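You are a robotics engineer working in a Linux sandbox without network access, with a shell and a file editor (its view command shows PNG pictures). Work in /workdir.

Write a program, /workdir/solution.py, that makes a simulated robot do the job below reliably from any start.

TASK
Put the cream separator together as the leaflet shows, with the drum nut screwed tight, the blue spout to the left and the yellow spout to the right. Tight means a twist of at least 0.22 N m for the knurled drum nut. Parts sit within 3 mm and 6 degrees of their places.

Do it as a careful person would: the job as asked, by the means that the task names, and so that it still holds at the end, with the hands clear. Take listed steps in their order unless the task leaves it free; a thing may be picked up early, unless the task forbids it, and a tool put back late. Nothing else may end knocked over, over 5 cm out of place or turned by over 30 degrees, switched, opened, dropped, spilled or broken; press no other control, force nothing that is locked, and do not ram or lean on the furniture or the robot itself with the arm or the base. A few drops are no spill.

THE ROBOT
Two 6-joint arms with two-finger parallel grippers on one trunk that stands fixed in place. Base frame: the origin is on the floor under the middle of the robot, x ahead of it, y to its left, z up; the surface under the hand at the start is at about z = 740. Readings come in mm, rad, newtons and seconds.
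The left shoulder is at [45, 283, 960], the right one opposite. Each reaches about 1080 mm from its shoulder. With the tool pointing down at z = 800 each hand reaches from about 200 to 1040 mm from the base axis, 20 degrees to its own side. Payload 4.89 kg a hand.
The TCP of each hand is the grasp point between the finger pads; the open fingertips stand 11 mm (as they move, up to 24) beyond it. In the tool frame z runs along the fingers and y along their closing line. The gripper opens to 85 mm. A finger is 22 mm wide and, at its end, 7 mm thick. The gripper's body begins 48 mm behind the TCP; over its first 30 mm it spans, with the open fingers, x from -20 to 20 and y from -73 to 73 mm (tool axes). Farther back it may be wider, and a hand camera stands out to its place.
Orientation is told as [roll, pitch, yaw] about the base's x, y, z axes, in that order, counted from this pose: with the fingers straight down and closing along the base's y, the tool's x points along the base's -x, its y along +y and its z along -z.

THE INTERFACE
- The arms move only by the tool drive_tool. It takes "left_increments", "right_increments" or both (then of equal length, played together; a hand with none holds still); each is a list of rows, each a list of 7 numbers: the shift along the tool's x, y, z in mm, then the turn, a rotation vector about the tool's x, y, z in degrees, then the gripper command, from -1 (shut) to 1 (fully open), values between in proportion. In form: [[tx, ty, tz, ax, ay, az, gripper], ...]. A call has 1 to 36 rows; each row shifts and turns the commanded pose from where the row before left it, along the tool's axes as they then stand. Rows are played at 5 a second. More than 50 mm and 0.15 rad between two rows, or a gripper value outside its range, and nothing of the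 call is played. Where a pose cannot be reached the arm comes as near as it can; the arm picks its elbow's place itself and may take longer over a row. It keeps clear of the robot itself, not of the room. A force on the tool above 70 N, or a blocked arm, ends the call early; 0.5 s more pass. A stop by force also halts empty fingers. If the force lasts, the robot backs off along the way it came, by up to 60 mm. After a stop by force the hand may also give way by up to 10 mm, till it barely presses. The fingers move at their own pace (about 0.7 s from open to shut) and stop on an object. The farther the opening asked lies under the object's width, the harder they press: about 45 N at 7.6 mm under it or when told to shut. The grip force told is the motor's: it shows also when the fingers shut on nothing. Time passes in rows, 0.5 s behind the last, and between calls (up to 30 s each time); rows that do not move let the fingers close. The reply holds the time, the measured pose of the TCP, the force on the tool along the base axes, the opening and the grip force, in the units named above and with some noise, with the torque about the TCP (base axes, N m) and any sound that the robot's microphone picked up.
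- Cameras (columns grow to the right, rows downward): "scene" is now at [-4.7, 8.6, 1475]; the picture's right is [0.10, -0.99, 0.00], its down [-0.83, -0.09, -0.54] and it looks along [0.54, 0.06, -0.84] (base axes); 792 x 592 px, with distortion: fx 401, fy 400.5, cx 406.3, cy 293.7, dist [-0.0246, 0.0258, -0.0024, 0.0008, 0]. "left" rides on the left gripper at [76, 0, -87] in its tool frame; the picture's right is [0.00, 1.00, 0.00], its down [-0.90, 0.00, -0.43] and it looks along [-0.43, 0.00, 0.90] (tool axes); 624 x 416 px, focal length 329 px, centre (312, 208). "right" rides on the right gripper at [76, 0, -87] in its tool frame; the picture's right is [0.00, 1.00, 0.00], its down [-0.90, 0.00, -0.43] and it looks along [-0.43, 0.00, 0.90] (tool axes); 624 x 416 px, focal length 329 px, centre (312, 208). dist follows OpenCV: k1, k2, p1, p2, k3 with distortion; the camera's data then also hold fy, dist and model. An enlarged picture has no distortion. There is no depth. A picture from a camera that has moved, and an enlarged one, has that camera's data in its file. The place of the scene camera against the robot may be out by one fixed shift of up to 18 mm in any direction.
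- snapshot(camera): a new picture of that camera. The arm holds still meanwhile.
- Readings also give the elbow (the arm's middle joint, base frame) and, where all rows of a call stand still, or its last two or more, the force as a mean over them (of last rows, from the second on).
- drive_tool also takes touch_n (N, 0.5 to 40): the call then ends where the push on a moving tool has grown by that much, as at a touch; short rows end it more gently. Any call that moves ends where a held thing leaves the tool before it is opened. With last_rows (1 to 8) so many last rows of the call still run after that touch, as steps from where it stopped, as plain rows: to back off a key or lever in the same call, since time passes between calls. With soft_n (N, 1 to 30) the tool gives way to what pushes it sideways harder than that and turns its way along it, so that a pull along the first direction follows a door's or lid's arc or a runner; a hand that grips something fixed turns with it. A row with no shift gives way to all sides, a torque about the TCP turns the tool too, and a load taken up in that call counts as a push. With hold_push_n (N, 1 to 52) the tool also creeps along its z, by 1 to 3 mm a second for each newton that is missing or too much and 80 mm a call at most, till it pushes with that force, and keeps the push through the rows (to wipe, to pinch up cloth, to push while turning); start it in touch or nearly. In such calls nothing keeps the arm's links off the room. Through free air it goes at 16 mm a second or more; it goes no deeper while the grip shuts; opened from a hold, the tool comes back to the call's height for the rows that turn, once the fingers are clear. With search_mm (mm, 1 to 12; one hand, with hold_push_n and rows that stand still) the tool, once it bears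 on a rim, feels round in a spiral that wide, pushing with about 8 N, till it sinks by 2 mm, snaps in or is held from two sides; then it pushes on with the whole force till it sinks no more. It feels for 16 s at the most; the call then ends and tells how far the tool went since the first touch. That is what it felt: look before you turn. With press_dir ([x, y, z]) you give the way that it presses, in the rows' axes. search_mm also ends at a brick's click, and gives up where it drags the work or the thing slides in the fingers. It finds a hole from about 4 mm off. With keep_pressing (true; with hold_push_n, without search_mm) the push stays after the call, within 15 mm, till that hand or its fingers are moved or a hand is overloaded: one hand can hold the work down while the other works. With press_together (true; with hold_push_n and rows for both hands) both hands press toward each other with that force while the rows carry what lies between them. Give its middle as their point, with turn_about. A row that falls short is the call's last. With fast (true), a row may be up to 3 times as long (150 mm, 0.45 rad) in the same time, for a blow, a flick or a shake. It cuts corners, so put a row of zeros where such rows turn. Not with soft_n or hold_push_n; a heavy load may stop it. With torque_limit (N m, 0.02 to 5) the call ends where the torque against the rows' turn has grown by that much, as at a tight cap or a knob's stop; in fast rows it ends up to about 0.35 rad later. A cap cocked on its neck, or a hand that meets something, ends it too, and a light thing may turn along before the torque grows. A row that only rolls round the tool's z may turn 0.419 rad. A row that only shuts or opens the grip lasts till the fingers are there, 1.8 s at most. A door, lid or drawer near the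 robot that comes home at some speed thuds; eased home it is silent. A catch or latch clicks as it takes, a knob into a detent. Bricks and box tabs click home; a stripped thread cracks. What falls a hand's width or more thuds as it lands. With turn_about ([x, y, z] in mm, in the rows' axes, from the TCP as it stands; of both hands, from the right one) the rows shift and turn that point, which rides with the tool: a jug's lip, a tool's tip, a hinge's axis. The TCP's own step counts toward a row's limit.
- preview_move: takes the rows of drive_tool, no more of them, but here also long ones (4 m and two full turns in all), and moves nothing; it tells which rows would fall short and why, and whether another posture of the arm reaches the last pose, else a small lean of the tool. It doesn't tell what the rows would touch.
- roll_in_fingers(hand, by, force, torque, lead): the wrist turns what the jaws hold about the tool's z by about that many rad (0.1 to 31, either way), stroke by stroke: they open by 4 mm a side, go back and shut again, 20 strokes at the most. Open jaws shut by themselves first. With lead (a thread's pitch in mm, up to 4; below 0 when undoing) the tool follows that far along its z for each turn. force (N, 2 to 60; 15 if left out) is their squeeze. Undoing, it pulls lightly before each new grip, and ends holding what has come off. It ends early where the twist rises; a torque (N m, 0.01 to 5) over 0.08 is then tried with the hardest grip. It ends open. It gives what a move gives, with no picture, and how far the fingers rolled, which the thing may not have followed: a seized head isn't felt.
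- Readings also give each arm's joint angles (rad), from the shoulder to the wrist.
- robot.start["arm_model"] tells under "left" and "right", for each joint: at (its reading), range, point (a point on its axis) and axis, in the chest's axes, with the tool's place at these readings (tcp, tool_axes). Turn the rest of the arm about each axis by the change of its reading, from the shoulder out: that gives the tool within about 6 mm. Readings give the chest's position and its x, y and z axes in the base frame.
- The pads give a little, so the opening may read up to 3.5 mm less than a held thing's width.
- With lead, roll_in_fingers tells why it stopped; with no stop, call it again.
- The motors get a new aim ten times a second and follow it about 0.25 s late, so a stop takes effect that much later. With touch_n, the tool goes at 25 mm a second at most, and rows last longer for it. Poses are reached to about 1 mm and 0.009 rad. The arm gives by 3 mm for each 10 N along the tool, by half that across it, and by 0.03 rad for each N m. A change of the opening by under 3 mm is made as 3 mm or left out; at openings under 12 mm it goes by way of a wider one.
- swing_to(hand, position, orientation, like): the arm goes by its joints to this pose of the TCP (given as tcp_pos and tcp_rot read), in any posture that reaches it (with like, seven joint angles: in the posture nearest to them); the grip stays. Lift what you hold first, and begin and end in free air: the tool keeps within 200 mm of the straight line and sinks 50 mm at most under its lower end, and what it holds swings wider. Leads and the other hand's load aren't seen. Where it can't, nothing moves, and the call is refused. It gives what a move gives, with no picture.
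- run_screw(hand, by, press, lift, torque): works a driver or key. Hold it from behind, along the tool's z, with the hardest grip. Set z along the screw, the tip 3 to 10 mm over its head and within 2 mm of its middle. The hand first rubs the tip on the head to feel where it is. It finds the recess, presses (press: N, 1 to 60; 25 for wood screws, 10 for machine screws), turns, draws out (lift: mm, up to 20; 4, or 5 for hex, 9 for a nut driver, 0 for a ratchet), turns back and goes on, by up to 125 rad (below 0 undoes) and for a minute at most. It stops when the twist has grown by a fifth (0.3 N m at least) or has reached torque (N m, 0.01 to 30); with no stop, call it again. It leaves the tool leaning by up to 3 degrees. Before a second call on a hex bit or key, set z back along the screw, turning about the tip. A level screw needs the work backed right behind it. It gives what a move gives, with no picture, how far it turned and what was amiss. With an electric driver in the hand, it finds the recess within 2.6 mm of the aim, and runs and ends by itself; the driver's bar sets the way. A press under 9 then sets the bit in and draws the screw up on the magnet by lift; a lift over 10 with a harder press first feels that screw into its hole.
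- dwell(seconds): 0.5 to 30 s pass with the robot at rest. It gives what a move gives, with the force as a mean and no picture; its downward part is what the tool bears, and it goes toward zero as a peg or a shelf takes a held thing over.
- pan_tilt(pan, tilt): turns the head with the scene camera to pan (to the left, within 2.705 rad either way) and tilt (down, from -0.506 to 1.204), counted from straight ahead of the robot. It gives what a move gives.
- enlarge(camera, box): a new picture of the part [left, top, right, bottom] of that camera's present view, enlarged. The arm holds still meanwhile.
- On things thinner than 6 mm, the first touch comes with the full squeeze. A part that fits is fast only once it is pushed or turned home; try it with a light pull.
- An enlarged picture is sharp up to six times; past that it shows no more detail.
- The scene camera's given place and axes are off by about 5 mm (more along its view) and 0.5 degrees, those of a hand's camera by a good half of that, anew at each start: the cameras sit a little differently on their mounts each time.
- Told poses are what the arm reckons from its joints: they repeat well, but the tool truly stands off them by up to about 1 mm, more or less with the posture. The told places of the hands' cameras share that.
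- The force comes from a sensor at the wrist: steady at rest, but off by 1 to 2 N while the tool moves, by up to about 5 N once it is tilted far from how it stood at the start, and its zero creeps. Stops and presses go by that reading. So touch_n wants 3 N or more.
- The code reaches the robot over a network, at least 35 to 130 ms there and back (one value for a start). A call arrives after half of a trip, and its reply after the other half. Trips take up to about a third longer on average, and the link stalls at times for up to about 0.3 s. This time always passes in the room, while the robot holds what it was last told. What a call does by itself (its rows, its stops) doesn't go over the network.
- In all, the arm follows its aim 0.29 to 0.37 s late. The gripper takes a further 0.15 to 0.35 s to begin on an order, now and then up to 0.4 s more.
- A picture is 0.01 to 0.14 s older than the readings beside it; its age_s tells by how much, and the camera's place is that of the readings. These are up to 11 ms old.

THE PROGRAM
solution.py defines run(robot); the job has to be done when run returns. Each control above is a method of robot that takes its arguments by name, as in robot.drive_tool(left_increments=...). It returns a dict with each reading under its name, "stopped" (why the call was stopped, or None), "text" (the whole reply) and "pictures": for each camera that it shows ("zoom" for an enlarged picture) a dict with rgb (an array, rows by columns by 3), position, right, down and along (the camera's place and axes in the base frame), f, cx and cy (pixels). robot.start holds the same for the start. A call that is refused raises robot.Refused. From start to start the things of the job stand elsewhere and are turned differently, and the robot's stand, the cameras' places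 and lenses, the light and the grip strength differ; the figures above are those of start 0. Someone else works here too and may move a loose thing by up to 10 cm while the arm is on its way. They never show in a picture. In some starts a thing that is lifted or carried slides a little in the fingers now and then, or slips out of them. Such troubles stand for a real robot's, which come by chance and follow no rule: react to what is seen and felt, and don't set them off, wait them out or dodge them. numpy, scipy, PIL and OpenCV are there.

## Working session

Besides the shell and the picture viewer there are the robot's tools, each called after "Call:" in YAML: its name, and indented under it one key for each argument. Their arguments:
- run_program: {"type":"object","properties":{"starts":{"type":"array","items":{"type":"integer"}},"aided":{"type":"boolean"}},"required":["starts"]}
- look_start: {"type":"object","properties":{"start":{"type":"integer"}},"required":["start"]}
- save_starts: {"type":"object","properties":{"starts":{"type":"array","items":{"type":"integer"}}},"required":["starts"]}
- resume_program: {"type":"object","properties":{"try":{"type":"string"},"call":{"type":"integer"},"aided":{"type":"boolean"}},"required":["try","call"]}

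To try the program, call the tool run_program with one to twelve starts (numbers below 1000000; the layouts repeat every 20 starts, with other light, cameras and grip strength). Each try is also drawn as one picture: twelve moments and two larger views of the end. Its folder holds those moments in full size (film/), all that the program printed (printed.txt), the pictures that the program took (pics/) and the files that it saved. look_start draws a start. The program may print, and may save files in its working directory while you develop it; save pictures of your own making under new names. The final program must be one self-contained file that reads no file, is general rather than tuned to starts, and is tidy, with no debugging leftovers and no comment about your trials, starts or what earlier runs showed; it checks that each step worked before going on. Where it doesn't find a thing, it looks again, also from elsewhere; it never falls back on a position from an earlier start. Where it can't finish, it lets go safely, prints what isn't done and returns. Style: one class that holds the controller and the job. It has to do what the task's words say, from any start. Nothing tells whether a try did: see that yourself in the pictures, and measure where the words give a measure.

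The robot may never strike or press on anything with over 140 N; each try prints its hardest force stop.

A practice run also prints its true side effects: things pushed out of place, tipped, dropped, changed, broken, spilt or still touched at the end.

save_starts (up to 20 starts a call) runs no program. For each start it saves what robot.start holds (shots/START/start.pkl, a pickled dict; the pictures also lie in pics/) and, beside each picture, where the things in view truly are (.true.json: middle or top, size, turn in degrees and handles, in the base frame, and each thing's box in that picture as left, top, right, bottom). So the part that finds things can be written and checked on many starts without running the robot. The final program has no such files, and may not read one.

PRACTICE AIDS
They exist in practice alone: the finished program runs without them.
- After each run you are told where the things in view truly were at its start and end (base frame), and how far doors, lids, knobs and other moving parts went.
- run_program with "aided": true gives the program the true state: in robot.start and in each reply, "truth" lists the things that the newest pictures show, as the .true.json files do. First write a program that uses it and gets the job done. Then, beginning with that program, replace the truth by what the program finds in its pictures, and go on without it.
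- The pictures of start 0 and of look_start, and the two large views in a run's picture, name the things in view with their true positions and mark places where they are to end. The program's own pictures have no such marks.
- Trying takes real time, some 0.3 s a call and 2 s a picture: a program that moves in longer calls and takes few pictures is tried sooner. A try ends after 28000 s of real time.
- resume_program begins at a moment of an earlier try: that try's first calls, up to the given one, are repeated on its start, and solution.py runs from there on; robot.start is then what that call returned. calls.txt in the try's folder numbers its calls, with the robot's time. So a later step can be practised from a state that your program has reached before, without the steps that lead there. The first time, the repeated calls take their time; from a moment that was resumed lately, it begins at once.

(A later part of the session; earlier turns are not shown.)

```bash
cd /workdir; cat src/g_job.py
```

```text
    # ------------------------------------------------------------------ handling

    def holding(self):
        width = self.hold.width
        return abs(self.state[self.hand + '_width'] - width) < min(3.5, width / 2)

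    def take(self, name):
        """Picks a part up to seat it; where needed it first rights it or makes room for it."""
        for _ in range(10):
            things = sorted((t for t in self.loose if t.name == name), key=self.off_axis)
            if not things:
                raise RuntimeError(f'the {name} was not found')
            middle = self.middle(things[0])
            nearest = sorted(self.loose, key=lambda other: self.distance(other, middle))
            blocking = [other for other in nearest if other.name != name][:2]
            options = ([(thing, self.plan_seating) for thing in things]
                       + [(thing, self.plan_shift) for thing in things + blocking])
            for thing, planner in options:
                way = planner(thing)
                if way:
                    break
            else:
                raise RuntimeError(f'there is no room to take the {name}')
            if self.pick(thing, way):
                if planner == self.plan_seating:
                    return
                self.set_down()
        raise RuntimeError(f'the {name} could not be gripped')

    def pick(self, thing, way):
        """Looks at a part from close by and lifts it. If that fails, it finds out where it is."""
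        hand = self.hand
        self.travel(hand, *self.approach(thing, way)[0], way.hold.opening)
        seen = self.locate(thing)
        if seen is None:
            self.search(thing)
            return False
        changed = np.linalg.norm(seen.pos - thing.pos) > 7
        thing.pos, thing.rot = seen.pos, seen.rot
        if changed:
            return False
        if not self.clasp(thing, way):
            self.search(thing)
            return False
        self.forget(thing)
        if thing.name == 'nut' and self.astray(thing):
            self.unscrew()
        self.move({hand: self.escape(self.aim[hand], way, 25)}, 15)
        return True

    def clasp(self, thing, way):
        """Goes down on a part and grips it; comes back up if it isn't between the fingers."""
        hand, poses = self.hand, self.approach(thing, way)
        pos, rot = poses[-1]
        self.hold = way.hold
        self.move({hand: poses[1:3]}, 30)
        touched = self.feel(hand, pos, rot, gentle=6)
        if self.pose(hand)[0][2] < pos[2] + 2.5:
            if touched:
                self.move({hand: [(self.aim[hand][0] + 0.7 * UP, rot)]})
            held = self.in_tool(thing, self.pose(hand))
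            if self.gauge(held, NEAR).match > 0.35:
                self.grip(hand, 0)
                if self.holding():
                    held.pos[1] = way.hold.pos[1]
                    self.load = held
                    return True
                self.grip(hand, way.hold.opening)
        self.move({hand: poses[2::-1]}, 30)
        return False

    def gauge(self, held, *plays):
        """A part's pose in the tool frame from a picture, with as many plays as it takes."""
        view = self.look_at(self.carried(held, self.pose(self.hand)), 8)
        tips = view.tool[0] + self.tip(self.hold.width) * view.tool[1][:, 2], view.tool[1]
        best = Record(**vars(self.carried(held, view.tool)), match=-1)
        for play in plays:
            seen = self.fit(held.name, [view], best.pos, best.rot, play, tips, not self.hold.usual)
            best = seen if seen.match > best.match + 0.05 else best
            if best.match > 0.85:
                break
        # The base always shows a notch, a spout its tube only on the camera's side of the hand.
        marked = held.name == 'base' or 'spout' in held.name and held.rot[0, 0] > 0
        rot = self.aligned(best, view, 15) if marked and self.hold.usual else None
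        if rot is not None and self.between(rot, best.rot) > 1.2:
            best.rot = rot
        return Record(**vars(self.in_tool(best, view.tool)), match=best.match)

    def lower(self):
        """Carries the held part over the separator and feels it down onto its seat."""
        hand, name, hold = self.hand, self.load.name, self.hold
        firm = (1, 0.6, 1, 0, 0, 0) if hold.usual and not hold.side else (1.5, 1, 1.5, 2.5, 2.5, 2)
        slid = np.add(firm, (2, 0, 3, 1, 4, 0))
        rise = self.top() + 16 - self.seats(name)[0].pos[2]
        release = self.onto_seat(hand, self.load, hold, self.yaw(self.aim[hand][1]))
        if release is None:
            raise RuntimeError(f'there is no room to seat the {name}')
        pos, rot = release
        self.travel(hand, pos + rise * UP, rot)
        for twist in (0, 0, 1.5, -1.5, 3, -3) if name == 'base' else (0, 0, 0):
            held = self.gauge(self.load, firm, slid, slid + (0, 0, 5, 0, 0, 0), slid)
            if not self.holding() or held.match < 0.3:
                raise RuntimeError(f'the {name} has slipped')
            self.load = held
            pos, rot = min((self.holding_at(held, seat) for seat in self.seats(name)),
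                           key=lambda pose: abs(self.yaw(pose[1]) - self.yaw(rot)))
            rot = self.turn('z', twist) @ rot
            self.move({hand: [(pos + (rise - 8) * UP, rot)]})
            # The palm meets the spindle before the lowest discs are down; they slide the rest.
            end = max(pos[2], self.top() - 48) if name == 'disc' else pos[2]
            touched = self.feel(hand, np.r_[pos[:2], end - 7], rot, gentle=16,
                                soft_n=2.5 + self.lean(rot @ TOOL_DOWN) / 8)
            spare = {'seal': 7, 'nut': NUT_TRAVEL + 2}.get(name, 3)
            if not self.holding() or touched and self.pose(hand)[0][2] < end + spare:
                return
            self.move({hand: [(pos + rise * UP, rot)]}, 15)
        raise RuntimeError(f'the {name} does not go onto its seat')

    def roll(self, **arguments):
        stopped = self.call('roll_in_fingers', hand=self.hand, force=15, **arguments)['stopped']
        self.aim[self.hand] = self.pose(self.hand)
        return stopped or ''

    def unwind(self):
        """Brings a wrist that has rolled round to the back toward the front again."""
        joints, (pos, rot) = self.state[self.hand + '_joint angles'], self.aim[self.hand]
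        yaw = SIDE[self.hand] * np.degrees(joints[6] - joints[0])
        if abs(yaw) > 140:
            angles = -np.sign(yaw) * np.arange(8, 90, 8)
            self.drive({self.hand: [(pos, self.turn('z', angle) @ rot) for angle in angles]})

    def tighten(self):
        """Screws the nut down until it resists with the torque asked."""
        pos, rot = self.pose(self.hand)
        travel = self.carried(self.load, (pos, rot)).pos[2] - self.seats('nut')[0].pos[2]
        if self.holding() and travel < NUT_TRAVEL / 2:
            # Upside down, the nut slides over the thread. It is turned over on the table.
            self.move({self.hand: [(pos + 35 * UP, rot)]}, 15)
            self.set_down()
            self.overturn(self.loose[-1])
            raise RuntimeError('the nut is upside down')
        for _ in range(4):
            stopped = self.roll(by=9.0, torque=NUT_TORQUE, lead=2.0)
            if stopped:
                break
        self.tight = 'torque asked' in stopped
        self.unwind()

    def unscrew(self):
        self.tight = False
        self.roll(by=-25.0, lead=-2.0)
        pos, rot = self.aim[self.hand]
        self.drive({self.hand: [(pos + 8 * UP, rot)]})
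        self.unwind()
        if not self.holding():
            raise RuntimeError('the nut does not come off')

    def let_go(self):
        """Opens the fingers and draws them out and up."""
        hand, part = self.hand, self.carried(self.load, self.aim[self.hand])
        self.load = None
        if 'spout' in part.name:
            # A spout is freed of the hand's push first, so that it settles by its own weight.
            self.move({hand: [(self.aim[hand][0] + 1.5 * UP, self.aim[hand][1])]})
        self.grip(hand, self.hold.release)
        pos, rot = self.aim[hand]
        out = rot @ self.hold.entry
        slow = self.path(self.aim[hand], [(pos + out * 10 / np.linalg.norm(out), rot)], 5)
        pos = pos + out
        height = max(self.top(), part.pos[2] + max(self.size(part.name)), pos[2] - 20) + 40
        self.move({hand: slow + [(pos, rot), (np.r_[pos[:2], height], rot)]}, 25)

    def set_down(self):
        """Leaves the held part on a free spot of the table."""
        hand = self.hand
        release = self.onto_table(hand, self.load, self.hold, self.yaw(self.aim[hand][1]))
        if release is None:
            raise RuntimeError(f'there is no room to put the {self.load.name} down')
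        pos, rot = release
        self.travel(hand, pos + 25 * UP, rot)
        self.feel(hand, pos - 6 * UP, rot, gentle=16)
        part = self.carried(self.load, self.pose(hand))
        self.let_go()
        if self.lean(part.rot) < 70:
            part.pos[2], part.rot = TABLE, self.turn('z', self.heading(part.rot))
        self.loose.append(part)

    def empty_hand(self):
        """Ends a grip safely, wherever it stands."""
        if self.load and self.holding():
            try:
                if not self.landing(self.hold):
                    raise RuntimeError(f'the {self.load.name} cannot be stood on the table')
                self.set_down()
            except RuntimeError:
                if self.load and self.holding():
                    pos, rot = self.aim[self.hand]
                    self.feel(self.hand, np.r_[pos[:2], TABLE], rot)
        if self.load:
            self.let_go()

    # ------------------------------------------------------------------ checking

    def inspect(self, name, yaw):
        """A part's pose on the separator, from a picture taken above it, or None."""
        seat = self.seats(name)[0]
        radius, height = self.size(name)
        above = max(self.top(), seat.pos[2] + height) + 40 + 1.1 * radius
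        self.use(self.hand)
        self.travel(self.hand, np.r_[seat.pos[:2], above], self.tool(yaw), 85)
        view = self.look_at(seat, 12)
        close = (1.5, 1.5, 1.5, 1.5, 1.5, 0)
        seen = self.fit(name, [view], seat.pos, seat.rot, close)
        wide = self.fit(name, [view], seat.pos + 3 * UP, seat.rot, (4, 4, 5, 6, 6, 0),
                        windows=(6.0, 4.0, 2.0, 1.2, 0.8))
        seen = wide if wide.match > seen.match + 0.08 else seen
        least = SEATS[name].shows
        if name == self.stack[-1].name:
            below = self.fit(name, [view], seat.pos - DISC_PITCH * UP, LEVEL, close)
            least = max(least, below.match)
        steel = PARTS[name].tints[0][2] == 'steel'
        if seen.match * (1 if steel else self.likeness(name, view, seen.pos, seen.rot)) < least:
            return None
        askew = 0
        if PARTS[name].bar:
            rot = self.aligned(seen, view)
            seen.rot = seen.rot if rot is None else rot
            period = 180 if name == 'base' else 360
            askew = 90 if rot is None else self.between(rot, seat.rot, period)
        off, seen.off = seen.pos - seat.pos, seen.pos[:2] - self.axis[self.hand]
        seen.seated = (np.hypot(*off[:2]) < (5 if name == 'float' else 2.7) and abs(off[2]) < 2.7
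                       and askew < 3.5 and self.lean(seen.rot) < SEATS[name].lean
                       and (name != 'nut' or self.tight))
        return seen

    def confirm(self, name):
        """Looks for a part on its seat, also from other sides, and notes it if it is there."""
        first = 0 if 'spout' in name else np.clip(self.yaw(self.aim[self.hand][1]), -45, 45)
        sightings = []
        for yaw in (first, first + 70, first - 70):
            seen = self.inspect(name, yaw)
            if seen and seen.seated and all(seen.match > s.match - 0.1 for s in sightings):
                seen.pos[2] = self.seats(name)[0].pos[2]
                self.stack.append(seen)
                return True
            sightings += [seen] if seen else []
        if len(sightings) > 1:
            self.loose.append(max(sightings, key=lambda seen: seen.match))
        return False

    # ------------------------------------------------------------------ the job

    def face_motor(self):
        """Turns the motor's label to the front, pushing its lugs round with open fingers."""
        hand, motor = self.hand, self.stack[0]
        for _ in range(5):
            facing = self.heading(motor.rot)
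            angle = self.wrap(-90 - facing)
            if abs(angle) < 3.5:
                return
            sense = np.sign(angle)
            sweep = angle + 17 * sense
            first = self.wrap(facing + 90 - 35 * sense + sweep / 2, 180) - sweep / 2
            pos = motor.pos + (SEATS['base'].height + 0.7 + self.tip(73)) * UP
            self.travel(hand, pos + 50 * UP, self.tool(first), 73)
            self.feel(hand, pos, self.tool(first), gentle=8)
            seen = self.fit('motor', [self.look(hand)], motor.pos, LEVEL, (1.5, 1.5, 1, 0, 0, 0))
            if seen.match > 0.3 and self.pose(hand)[0][2] < pos[2] + 3:
                pos = np.r_[pos[:2], self.aim[hand][0][2]]
                yaws = np.r_[np.linspace(first, first + sweep, int(abs(sweep) / 5) + 2),
                             first + sweep - 5 * sense * np.arange(4)]
                self.drive({hand: [(pos, self.tool(yaw)) for yaw in yaws]})
                facing += angle
            self.move({hand: [(pos + 50 * UP, self.aim[hand][1])]}, 20)
            self.measure_motor(facing)
        raise RuntimeError('the motor could not be turned to the front')

    def prepare(self):
        """Finds the motor and the parts, and turns the motor to the front."""
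        for shift in SURVEY_SHIFTS:
            try:
                self.take_stock(self.find_motor(shift))
                return self.face_motor()
            except RuntimeError as error:
                print(f'Trouble: {error}.')
        raise RuntimeError('the motor could not be made ready')

    def install(self, name):
        """Fits a part and checks that it sits in its place."""
        self.take(name)
        self.lower()
        if name == 'nut':
            self.tighten()
        self.let_go()
        if not self.confirm(name):
            raise RuntimeError(f'the {name} is not on its seat')

    def recover(self):
        """After a mishap, finds out anew where the parts are and how far the separator stands."""
        self.empty_hand()
        built, self.mistaken = len(self.stack), []
        self.take_stock()
        if len(self.stack) > built or any(map(self.astray, self.loose)):
            return
        if built == 1:
            self.measure_motor(self.heading(self.stack[0].rot))
            self.face_motor()
        elif not self.confirm(self.stack.pop().name):
            self.take_stock()

    def build(self):
        """Fits all parts in the leaflet's order; what goes wrong is put right and tried again."""
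        self.prepare()
        mishaps = []
        while self.to_fit():
            try:
                if mishaps and not mishaps[-1].mended:
                    self.recover()
                    mishaps[-1].mended = True
                else:
                    self.install(self.to_fit()[0])
            except RuntimeError as error:
                print(f'Trouble: {error}.')
                mishaps.append(Record(step=len(self.stack), mended=False))
                if len(mishaps) > 15 or sum(m.step == len(self.stack) for m in mishaps) > 5:
                    raise

    def assemble(self):
        try:
            self.build()
            print('The separator is assembled.')
        except Exception as error:
            print(f'Stopped: {error}. Not fitted: {", ".join(self.to_fit())}.')
        try:
            self.empty_hand()
            for hand in SIDE:
                self.park(hand)
        except RuntimeError as error:
            print(f'The hands could not be drawn back: {error}.')


def run(robot):
    SeparatorJob(robot).assemble()
```

Call:
run_program:
  starts: [40,41,42,43,44,45]
  aided: true

```text
start 40: the simulator could not run this start; take another

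start 41: the program ran to its end; ended at 838 s after 469 calls; force stops 0; side effects: none; picture: runs/039_start41/film.png
truly, at the start (base frame, mm): separator motor middle [470.0, 100.0, 792.0], turned -90.0 degrees; drum base middle [318.0, -71.0, 799.0], turned 28.0 degrees; rubber seal middle [274.0, 165.0, 759.0], turned -94.0 degrees; cone disc middle [471.0, -67.0, 753.0], turned -161.0 degrees; cone disc middle [611.0, 146.0, 753.0], turned 12.0 degrees; cone disc middle [453.0, -165.0, 753.0], turned -75.0 degrees; cone disc middle [591.0, -80.0, 753.0], turned 178.0 degrees; cone disc middle [603.0, 50.0, 753.0], turned 124.0 degrees; cone disc middle [583.0, -220.0, 753.0], turned -7.0 degrees; parting disc middle [583.0, -372.0, 755.0], turned 113.0 degrees; drum hood middle [438.0, -356.0, 786.0], turned -91.0 degrees; skim milk spout middle [418.0, 469.0, 777.0], turned 93.0 degrees; cream spout middle [308.0, -305.0, 763.0], turned -85.0 degrees; float chamber middle [499.0, 293.0, 771.0], turned -89.0 degrees; float middle [389.0, 220.0, 752.0], turned -96.0 degrees; milk bowl middle [725.0, 328.0, 781.0], turned -157.0 degrees
truly, at the end (base frame, mm): separator motor middle [470.0, 100.0, 792.0], turned -90.0 degrees; drum base middle [470.0, 100.0, 873.0], turned 90.0 degrees; rubber seal middle [469.0, 100.0, 825.0], turned -107.0 degrees; drum hood middle [470.0, 100.0, 874.0], turned -91.0 degrees; skim milk spout middle [418.0, 469.0, 777.0], turned 93.0 degrees; cream spout middle [308.0, -305.0, 763.0], turned -85.0 degrees; float chamber middle [499.0, 293.0, 771.0], turned -89.0 degrees; float middle [389.0, 220.0, 752.0], turned -96.0 degrees; milk bowl middle [725.0, 328.0, 781.0], turned -157.0 degrees;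 milk stopper middle [280.0, 252.0, 796.0], turned -94.0 degrees; knurled drum nut middle [475.0, -255.0, 747.0], turned -105.0 degrees; drying board middle [276.0, 197.0, 751.0], turned -94.0 degrees
[405s c224]   set_down  -> None  
[432s c236]   set_down  -> None  
[467s c253]   set_down  -> None  
Trouble: the nut is upside down.
[507s c279]   search [<nut [ 475.1 -254.5  754. ] h-0.9 l180.0>] -> None  
[541s c296]   set_down  -> None  
Trouble: the nut is upside down.
[582s c322]   search [<nut [ 474.4 -254.6  754. ] h0.6 l180.0>] -> None  
[616s c339]   set_down  -> None  
Trouble: the nut is upside down.
[656s c365]   search [<nut [ 475.1 -254.6  754. ] h0.0 l180.0>] -> None  
[689s c382]   set_down  -> None  
Trouble: the nut is upside down.
[728s c408]   search [<nut [ 475.6 -254.6  754. ] h0.1 l180.0>] -> None  
[762s c425]   set_down  -> None  
Trouble: the nut is upside down.
[802s c451]   search [<nut [ 475.2 -254.7  754. ] h0.6 l180.0>] -> None  
[836s c468]   set_down  -> None  
Trouble: the nut is upside down.
Stopped: the nut is upside down. Not fitted: nut, blue spout, yellow spout, chamber, float, bowl, stopper.
[838s c469] end

start 42: the program did not end by itself; ended at 16840 s after 6238 calls; force stops 1, the hardest at 74 N; side effects: none; picture: runs/039_start42/film.png
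truly, at the start (base frame, mm): separator motor middle [557.0, 90.0, 792.0], turned 177.0 degrees; drum base middle [340.0, -84.0, 799.0], turned -91.0 degrees; rubber seal middle [301.0, 125.0, 759.0], turned -92.0 degrees; cone disc middle [451.0, -63.0, 753.0], turned -83.0 degrees; cone disc middle [447.0, -149.0, 753.0], turned -78.0 degrees; cone disc middle [452.0, -239.0, 753.0], turned -84.0 degrees; cone disc middle [561.0, -52.0, 753.0], turned -90.0 degrees; cone disc middle [597.0, -136.0, 753.0], turned -89.0 degrees; cone disc middle [549.0, -226.0, 753.0], turned -91.0 degrees; parting disc middle [588.0, -325.0, 755.0], turned -100.0 degrees; drum hood middle [421.0, -418.0, 786.0], turned -78.0 degrees; skim milk spout middle [329.0, 410.0, 777.0], turned 94.0 degrees; cream spout middle [321.0, -247.0, 763.0], turned -88.0 degrees; float chamber middle [538.0, 306.0, 771.0], turned -107.0 degrees; float middle [397.0, 156.0, 752.0], turned -44.0 degrees; milk bowl middle [520.0, 528.0, 781.0], turned 9.0 degrees
truly, at the end (base frame, mm): separator motor middle [556.0, 88.0, 792.0], turned -91.0 degrees; drum base middle [474.0, -367.0, 799.0], turned -164.0 degrees; rubber seal middle [475.0, -368.0, 751.0], turned 162.0 degrees; drum hood middle [474.0, -367.0, 800.0], turned -140.0 degrees; skim milk spout middle [329.0, 410.0, 777.0], turned 94.0 degrees; cream spout middle [321.0, -247.0, 763.0], turned -88.0 degrees; float chamber middle [538.0, 306.0, 771.0], turned -107.0 degrees; float middle [397.0, 156.0, 752.0], turned -44.0 degrees; milk bowl middle [520.0, 528.0, 781.0], turned 9.0 degrees; milk stopper middle [305.0, 212.0, 796.0], turned -92.0 degrees; knurled drum nut middle [474.0, -367.0, 857.0], turned 70.0 degrees; drying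 board middle [303.0, 157.0, 751.0], turned -92.0 degrees; leaflet middle [780.0, -174.0, 873.0], turned -92.0 degrees
[413s c230]   search [<nut [401.7  78.8 754. ] h0.0 l180.0 m1.28>] -> None  
Trouble: the nut does not go onto its seat.
[636s c274]    STOP stopped in row 9 (right hand): the force on the tool passed its limit at 74 N (the readings are from
[636s c274] set_down RAISED RuntimeError('stopped in row 9 (right hand): the force on the tool passed its limit at 74 N 
[1191s c497]   set_down  -> None  
[1714s c694]   search [<hood [ 475.6 -367.2  740. ] h-87.6 l0.0>] -> None  cpu269.7
Trouble: the hood was not found.
Trouble: the parting disc was not found.
Trouble: the disc was not found.
Trouble: the disc was not found.
Trouble: the disc was not found.
Trouble: the disc was not found.

start 43: the program did not end by itself; ended at 17007 s after 6476 calls; force stops 0; side effects: none; picture: runs/039_start43/film.png
truly, at the start (base frame, mm): separator motor middle [504.0, 102.0, 792.0], turned -179.0 degrees; drum base middle [338.0, -59.0, 799.0], turned 39.0 degrees; rubber seal middle [295.0, 183.0, 759.0], turned -93.0 degrees; cone disc middle [456.0, -74.0, 753.0], turned -110.0 degrees; cone disc middle [461.0, -169.0, 753.0], turned 90.0 degrees; cone disc middle [450.0, -274.0, 753.0], turned -152.0 degrees; cone disc middle [589.0, -28.0, 753.0], turned -90.0 degrees; cone disc middle [545.0, -108.0, 753.0], turned -78.0 degrees; cone disc middle [583.0, -224.0, 753.0], turned -79.0 degrees; parting disc middle [561.0, -416.0, 755.0], turned 109.0 degrees; drum hood middle [392.0, -455.0, 786.0], turned -75.0 degrees; skim milk spout middle [309.0, 440.0, 777.0], turned 96.0 degrees; cream spout middle [321.0, -270.0, 763.0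], turned -89.0 degrees; float chamber middle [578.0, 286.0, 771.0], turned -82.0 degrees; float middle [450.0, 282.0, 752.0], turned -1.0 degrees; milk bowl middle [514.0, 525.0, 781.0], turned -161.0 degrees
truly, at the end (base frame, mm): separator motor middle [504.0, 100.0, 792.0], turned -91.0 degrees; drum base middle [446.0, -142.0, 775.0], turned -8.0 degrees; rubber seal middle [461.0, -97.0, 785.0], turned 169.0 degrees; cone disc middle [453.0, -120.0, 780.0], turned 179.0 degrees; cone disc middle [448.0, -135.0, 776.0], turned -12.0 degrees; cone disc middle [443.0, -150.0, 773.0], turned -110.0 degrees; cone disc middle [456.0, -112.0, 783.0], turned 170.0 degrees; cone disc middle [450.0, -128.0, 778.0], turned 166.0 degrees; cone disc middle [445.0, -142.0, 775.0], turned 165.0 degrees; parting disc middle [440.0, -159.0, 771.0], turned -19.0 degrees; drum hood middle [444.0, -145.0, 778.0], turned 174.0 degrees; skim milk spout middle [309.0, 440.0, 777.0], turned 96.0 degrees; cream spout middle [321.0, -270.0, 763.0], turned -89.0 degrees; float chamber middle [578.0, 286.0, 771.0], turned -82.0 degrees; float middle [450.0, 282.0, 752.0], turned -1.0 degrees; milk bowl middle [514.0, 525.0, 781.0], turned -161.0 degrees
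[436s c238]   set_down  -> None  
[463s c250]   set_down  -> None  
[499s c267]   set_down  -> None  
Trouble: the nut is upside down.
[540s c293]   search [<nut [ 470.8 -254.5  754. ] h-29.2 l180.0>] -> None  
[574s c310]   set_down  -> None  
Trouble: the nut is upside down.
[614s c336]   search [<nut [ 470.  -254.2  754. ] h0.0 l180.0>] -> None  
[649s c353]   set_down  -> None  
Trouble: the nut is upside down.
[706s c385]   set_down  -> None  
[734s c397]   set_down  -> None  
Trouble: the nut does not go onto its seat.
[963s c441]    STOP stopped in row 8 (right hand): the held thing left the tool; the commanded pose is now the measured 
[963s c441] set_down RAISED RuntimeError('stopped in row 8 (right hand): the held thing left the tool; the commanded pos
Trouble: the right arm fell short.
[1854s c788]   search [<hood [ 235.7 -338.3  802. ] h179.5 l111.0 m0.57>] -> None  cpu321.3
Trouble: the hood was not found.
Trouble: the parting disc was not found.
Trouble: the disc was not found.
Trouble: the disc was not found.
Trouble: the disc was not found.
Trouble: the disc was not found.

start 44: the program ran to its end; ended at 10697 s after 4232 calls; force stops 1, the hardest at 94 N; side effects: none; picture: runs/039_start44/film.png
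truly, at the start (base frame, mm): separator motor middle [565.0, 153.0, 792.0], turned -91.0 degrees; drum base middle [390.0, -16.0, 799.0], turned -93.0 degrees; rubber seal middle [388.0, 208.0, 759.0], turned -84.0 degrees; cone disc middle [704.0, 70.0, 753.0], turned 121.0 degrees; cone disc middle [532.0, -10.0, 753.0], turned 118.0 degrees; cone disc middle [562.0, -117.0, 753.0], turned -179.0 degrees; cone disc middle [744.0, 182.0, 753.0], turned 67.0 degrees; cone disc middle [643.0, -42.0, 753.0], turned 4.0 degrees; cone disc middle [675.0, -152.0, 753.0], turned -14.0 degrees; parting disc middle [658.0, -314.0, 755.0], turned -88.0 degrees; drum hood middle [556.0, -310.0, 786.0], turned -162.0 degrees; skim milk spout middle [407.0, 511.0, 777.0], turned 89.0 degrees; cream spout middle [393.0, -201.0, 763.0], turned -92.0 degrees; float chamber middle [603.0, 369.0, 771.0], turned -89.0 degrees; float middle [493.0, 286.0, 752.0], turned -106.0 degrees; milk bowl middle [642.0, 593.0, 781.0], turned -9.0 degrees
truly, at the end (base frame, mm): separator motor middle [565.0, 153.0, 792.0], turned -91.0 degrees; drum base middle [516.0, -384.0, 799.0], turned -154.0 degrees; rubber seal middle [516.0, -385.0, 751.0], turned -118.0 degrees; drum hood middle [519.0, -383.0, 802.0], turned 143.0 degrees; skim milk spout middle [407.0, 511.0, 777.0], turned 89.0 degrees; cream spout middle [487.0, -299.0, 765.0], turned -103.0 degrees; float chamber middle [603.0, 369.0, 771.0], turned -89.0 degrees; float middle [493.0, 286.0, 752.0], turned -106.0 degrees; milk bowl middle [642.0, 593.0, 781.0], turned -9.0 degrees; milk stopper middle [379.0, 294.0, 796.0], turned -84.0 degrees; knurled drum nut middle [516.0, -384.0, 856.0], turned 77.0 degrees; drying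 board middle [385.0, 240.0, 751.0], turned -84.0 degrees
[216s c123]   search [<disc [743.7 182.2 740.1] h0.0 l0.0 m1.27>] -> None  
[427s c232]   set_down  -> None  
[454s c244]   set_down  -> None  
[491s c261]   set_down  -> None  
Trouble: the nut is upside down.
[546s c289]   set_down  -> None  
[569s c301]   set_down  -> None  
Trouble: the nut does not go onto its seat.
[804s c345]    STOP stopped in row 8 (left hand): the force on the tool passed its limit at 94 N (the readings are from 
[804s c345] set_down RAISED RuntimeError('stopped in row 8 (left hand): the force on the tool passed its limit at 94 N (
[806s c347]     ['heard: thud']
[1190s c517]   set_down  -> None  
[1197s c523]   search [<hood [ 540.8 -339.3  740. ] h-121.0 l0.0>] -> None  
[1269s c561]   search [<hood [ 543.6 -347.3  740.1] h0.0 l0.0 m0.83>] -> None  cpu26.2
[1692s c724]   search [<hood [ 527.8 -354.8  740. ] h0.0 l0.0 m0.66>] -> None  cpu210.6
[1726s c737]   set_down  -> None  
[1748s c750]   set_down  -> None  
[1770s c763]   set_down  -> None  
[1791s c776]   set_down  -> None  
[1813s c789]   set_down  -> None  
[1835s c802]   set_down  -> None  
Trouble: the hood could not be gripped.
Trouble: the parting disc was not found.
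Trouble: there is no room to take the disc.
Trouble: there is no room to take the disc.
Trouble: there is no room to take the disc.
Trouble: there is no room to take the disc.
Trouble: there is no room to take the disc.
Trouble: there is no room to take the disc.
Trouble: the right arm fell short.
Trouble: the right arm fell short.
Trouble: the right arm fell short.
Trouble: the right arm fell short.
Trouble: the right arm fell short.
Trouble: the right arm fell short.
Stopped: the right arm fell short. Not fitted: seal, disc, disc, disc, disc, disc, disc, parting disc, hood, nut, blue spout, yellow spout, chamber, float, bowl, stopper.
[10697s c4232] end

start 45: the program did not end by itself; ended at 16960 s after 6323 calls; force stops 1, the hardest at 77 N; side effects: none; picture: runs/039_start45/film.png
truly, at the start (base frame, mm): separator motor middle [520.0, 150.0, 792.0], turned -90.0 degrees; drum base middle [368.0, -38.0, 799.0], turned -90.0 degrees; rubber seal middle [332.0, 220.0, 759.0], turned -95.0 degrees; cone disc middle [471.0, 5.0, 753.0], turned -85.0 degrees; cone disc middle [550.0, -17.0, 753.0], turned -95.0 degrees; cone disc middle [501.0, -164.0, 753.0], turned -87.0 degrees; cone disc middle [669.0, 109.0, 753.0], turned -98.0 degrees; cone disc middle [664.0, 8.0, 753.0], turned -98.0 degrees; cone disc middle [622.0, -120.0, 753.0], turned -25.0 degrees; parting disc middle [436.0, -373.0, 755.0], turned 139.0 degrees; drum hood middle [607.0, -349.0, 786.0], turned -91.0 degrees; skim milk spout middle [373.0, 514.0, 777.0], turned 82.0 degrees; cream spout middle [383.0, -204.0, 763.0], turned -92.0 degrees; float chamber middle [533.0, 371.0, 771.0], turned -89.0 degrees; float middle [691.0, 214.0, 752.0],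 turned -46.0 degrees; milk bowl middle [625.0, 568.0, 781.0], turned 91.0 degrees
truly, at the end (base frame, mm): separator motor middle [520.0, 150.0, 792.0], turned -90.0 degrees; drum base middle [536.0, -329.0, 799.0], turned 178.0 degrees; rubber seal middle [536.0, -329.0, 751.0], turned 136.0 degrees; drum hood middle [536.0, -329.0, 800.0], turned 172.0 degrees; skim milk spout middle [373.0, 514.0, 777.0], turned 82.0 degrees; cream spout middle [375.0, -215.0, 763.0], turned -93.0 degrees; float chamber middle [533.0, 371.0, 771.0], turned -89.0 degrees; float middle [691.0, 214.0, 752.0], turned -46.0 degrees; milk bowl middle [625.0, 568.0, 781.0], turned 91.0 degrees; milk stopper middle [339.0, 306.0, 796.0], turned -95.0 degrees; knurled drum nut middle [536.0, -329.0, 857.0], turned -172.0 degrees; leaflet middle [843.0, -163.0, 873.0], turned -88.0 degrees; drying board middle [334.0, 251.0, 751.0], turned -95.0 degrees
[391s c216]   search [<nut [356.8 101.7 754. ] h0.0 l180.0 m1.22>] -> None  
Trouble: the nut does not go onto its seat.
[622s c260]    STOP stopped in row 9 (left hand): the force on the tool passed its limit at 77 N (the readings are from 
[622s c260] set_down RAISED RuntimeError('stopped in row 9 (left hand): the force on the tool passed its limit at 77 N (
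[854s c364]   set_down  -> None  
[1295s c538]   search [<hood [ 533.3 -333.   740. ] h-107.0 l0.0>] -> None  cpu215.1
Trouble: the hood was not found.
Trouble: the parting disc was not found.
Trouble: the disc was not found.
Trouble: the disc was not found.
Trouble: the disc was not found.
Trouble: the disc was not found.
```

```bash
cd /workdir; ls runs | tail -8; grep -n "c22[0-9]\]\|c23[0-9]\]\|c24[0-9]\]\|c25[0-9]\]" runs/039_start41/log.txt | cut -c1-260 | head -80
```

```text
037_start1010
038_start1010
039_start40
039_start41
039_start42
039_start43
039_start44
039_start45
115:[400s c222]   feel touch at [ 476.3 -238.   763.9] vs goal [ 1.3 -0.2  4.2] F[1.6, -0.5, 2.5] w37.6
116:[402s c223]   grip [right, 53.40] -> 53.60  
117:[405s c224]   set_down  -> None  
118:[405s c224]   plan_seating [<nut [ 476.3 -248.2  756.7] h0.0 l89.9>] -> None right 
119:[405s c225]   plan_shift [<nut [ 476.3 -248.2  756.7] h0.0 l89.9>] -> <way yaw90 lean15 hold t-75 w37.4 [-13.8   0.   13.8] out0> right 
120:[412s c227]   locate  -> <nut [ 480.3 -249.6  759.8] h-0.0 l89.9 m0.70>  v062_locate_nut 
121:[417s c229]   feel free at [ 480.1 -266.7  769.5] vs goal [-0.2 -0.3 -0. ] F[-1.1, -0.3, 0.8] w53.6
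122:[417s c230]   gauge m0.88 d_in_tool [0.3 0.1 0.2] [ 0.  0. -0.]  v063_gauge_nut
123:[419s c231]   grip [right, 0] -> 37.20  
124:[427s c234]   feel touch at [ 475.1 -247.9  763.2] vs goal [0.1 0.3 5.4] F[1.8, -0.7, 1.5] w37.2
125:[428s c235]   grip [right, 53.40] -> 54.00  
126:[432s c236]   set_down  -> None  
127:[432s c237]   plan_seating [<nut [ 475.1 -252.8  740. ] h-0.4 l0.0>] -> <way yaw-0 lean0 hold t0 w37.4 usual out0> right 
128:[437s c239]   locate  -> <nut [ 475.2 -254.5  740. ] h-0.4 l0.0 m0.96>  v064_locate_nut 
129:[441s c241]   feel free at [ 474.9 -254.6  765. ] vs goal [-0.3 -0.1  0. ] F[-0.4, -0.2, 0.7] w54.0
130:[441s c242]   gauge m0.94 d_in_tool [0.2 0.1 0.4] [-0. -0.  0.]  v065_gauge_nut
131:[443s c243]   grip [right, 0] -> 36.90  
132:[449s c246]   gauge m0.82 d_in_tool [ 0.2 -0.2  0.3] [-0. -0. -0.]  v066_gauge_nut
133:[454s c248]   feel touch at [471.   99.1 944.9] vs goal [ 0.1 -0.2  6.6] F[0.1, -0.3, 1.2] w36.9
134:[462s c251]   feel touch at [ 475.  -254.3  765. ] vs goal [0.1 0.5 5.6] F[-0.2, -0.3, 0.7] w36.9
135:[464s c252]   grip [right, 54] -> 54.00  
136:[467s c253]   set_down  -> None  
137:[467s c253] install RAISED RuntimeError('the nut is upside down')
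138:[467s c253] ===== recover 
```

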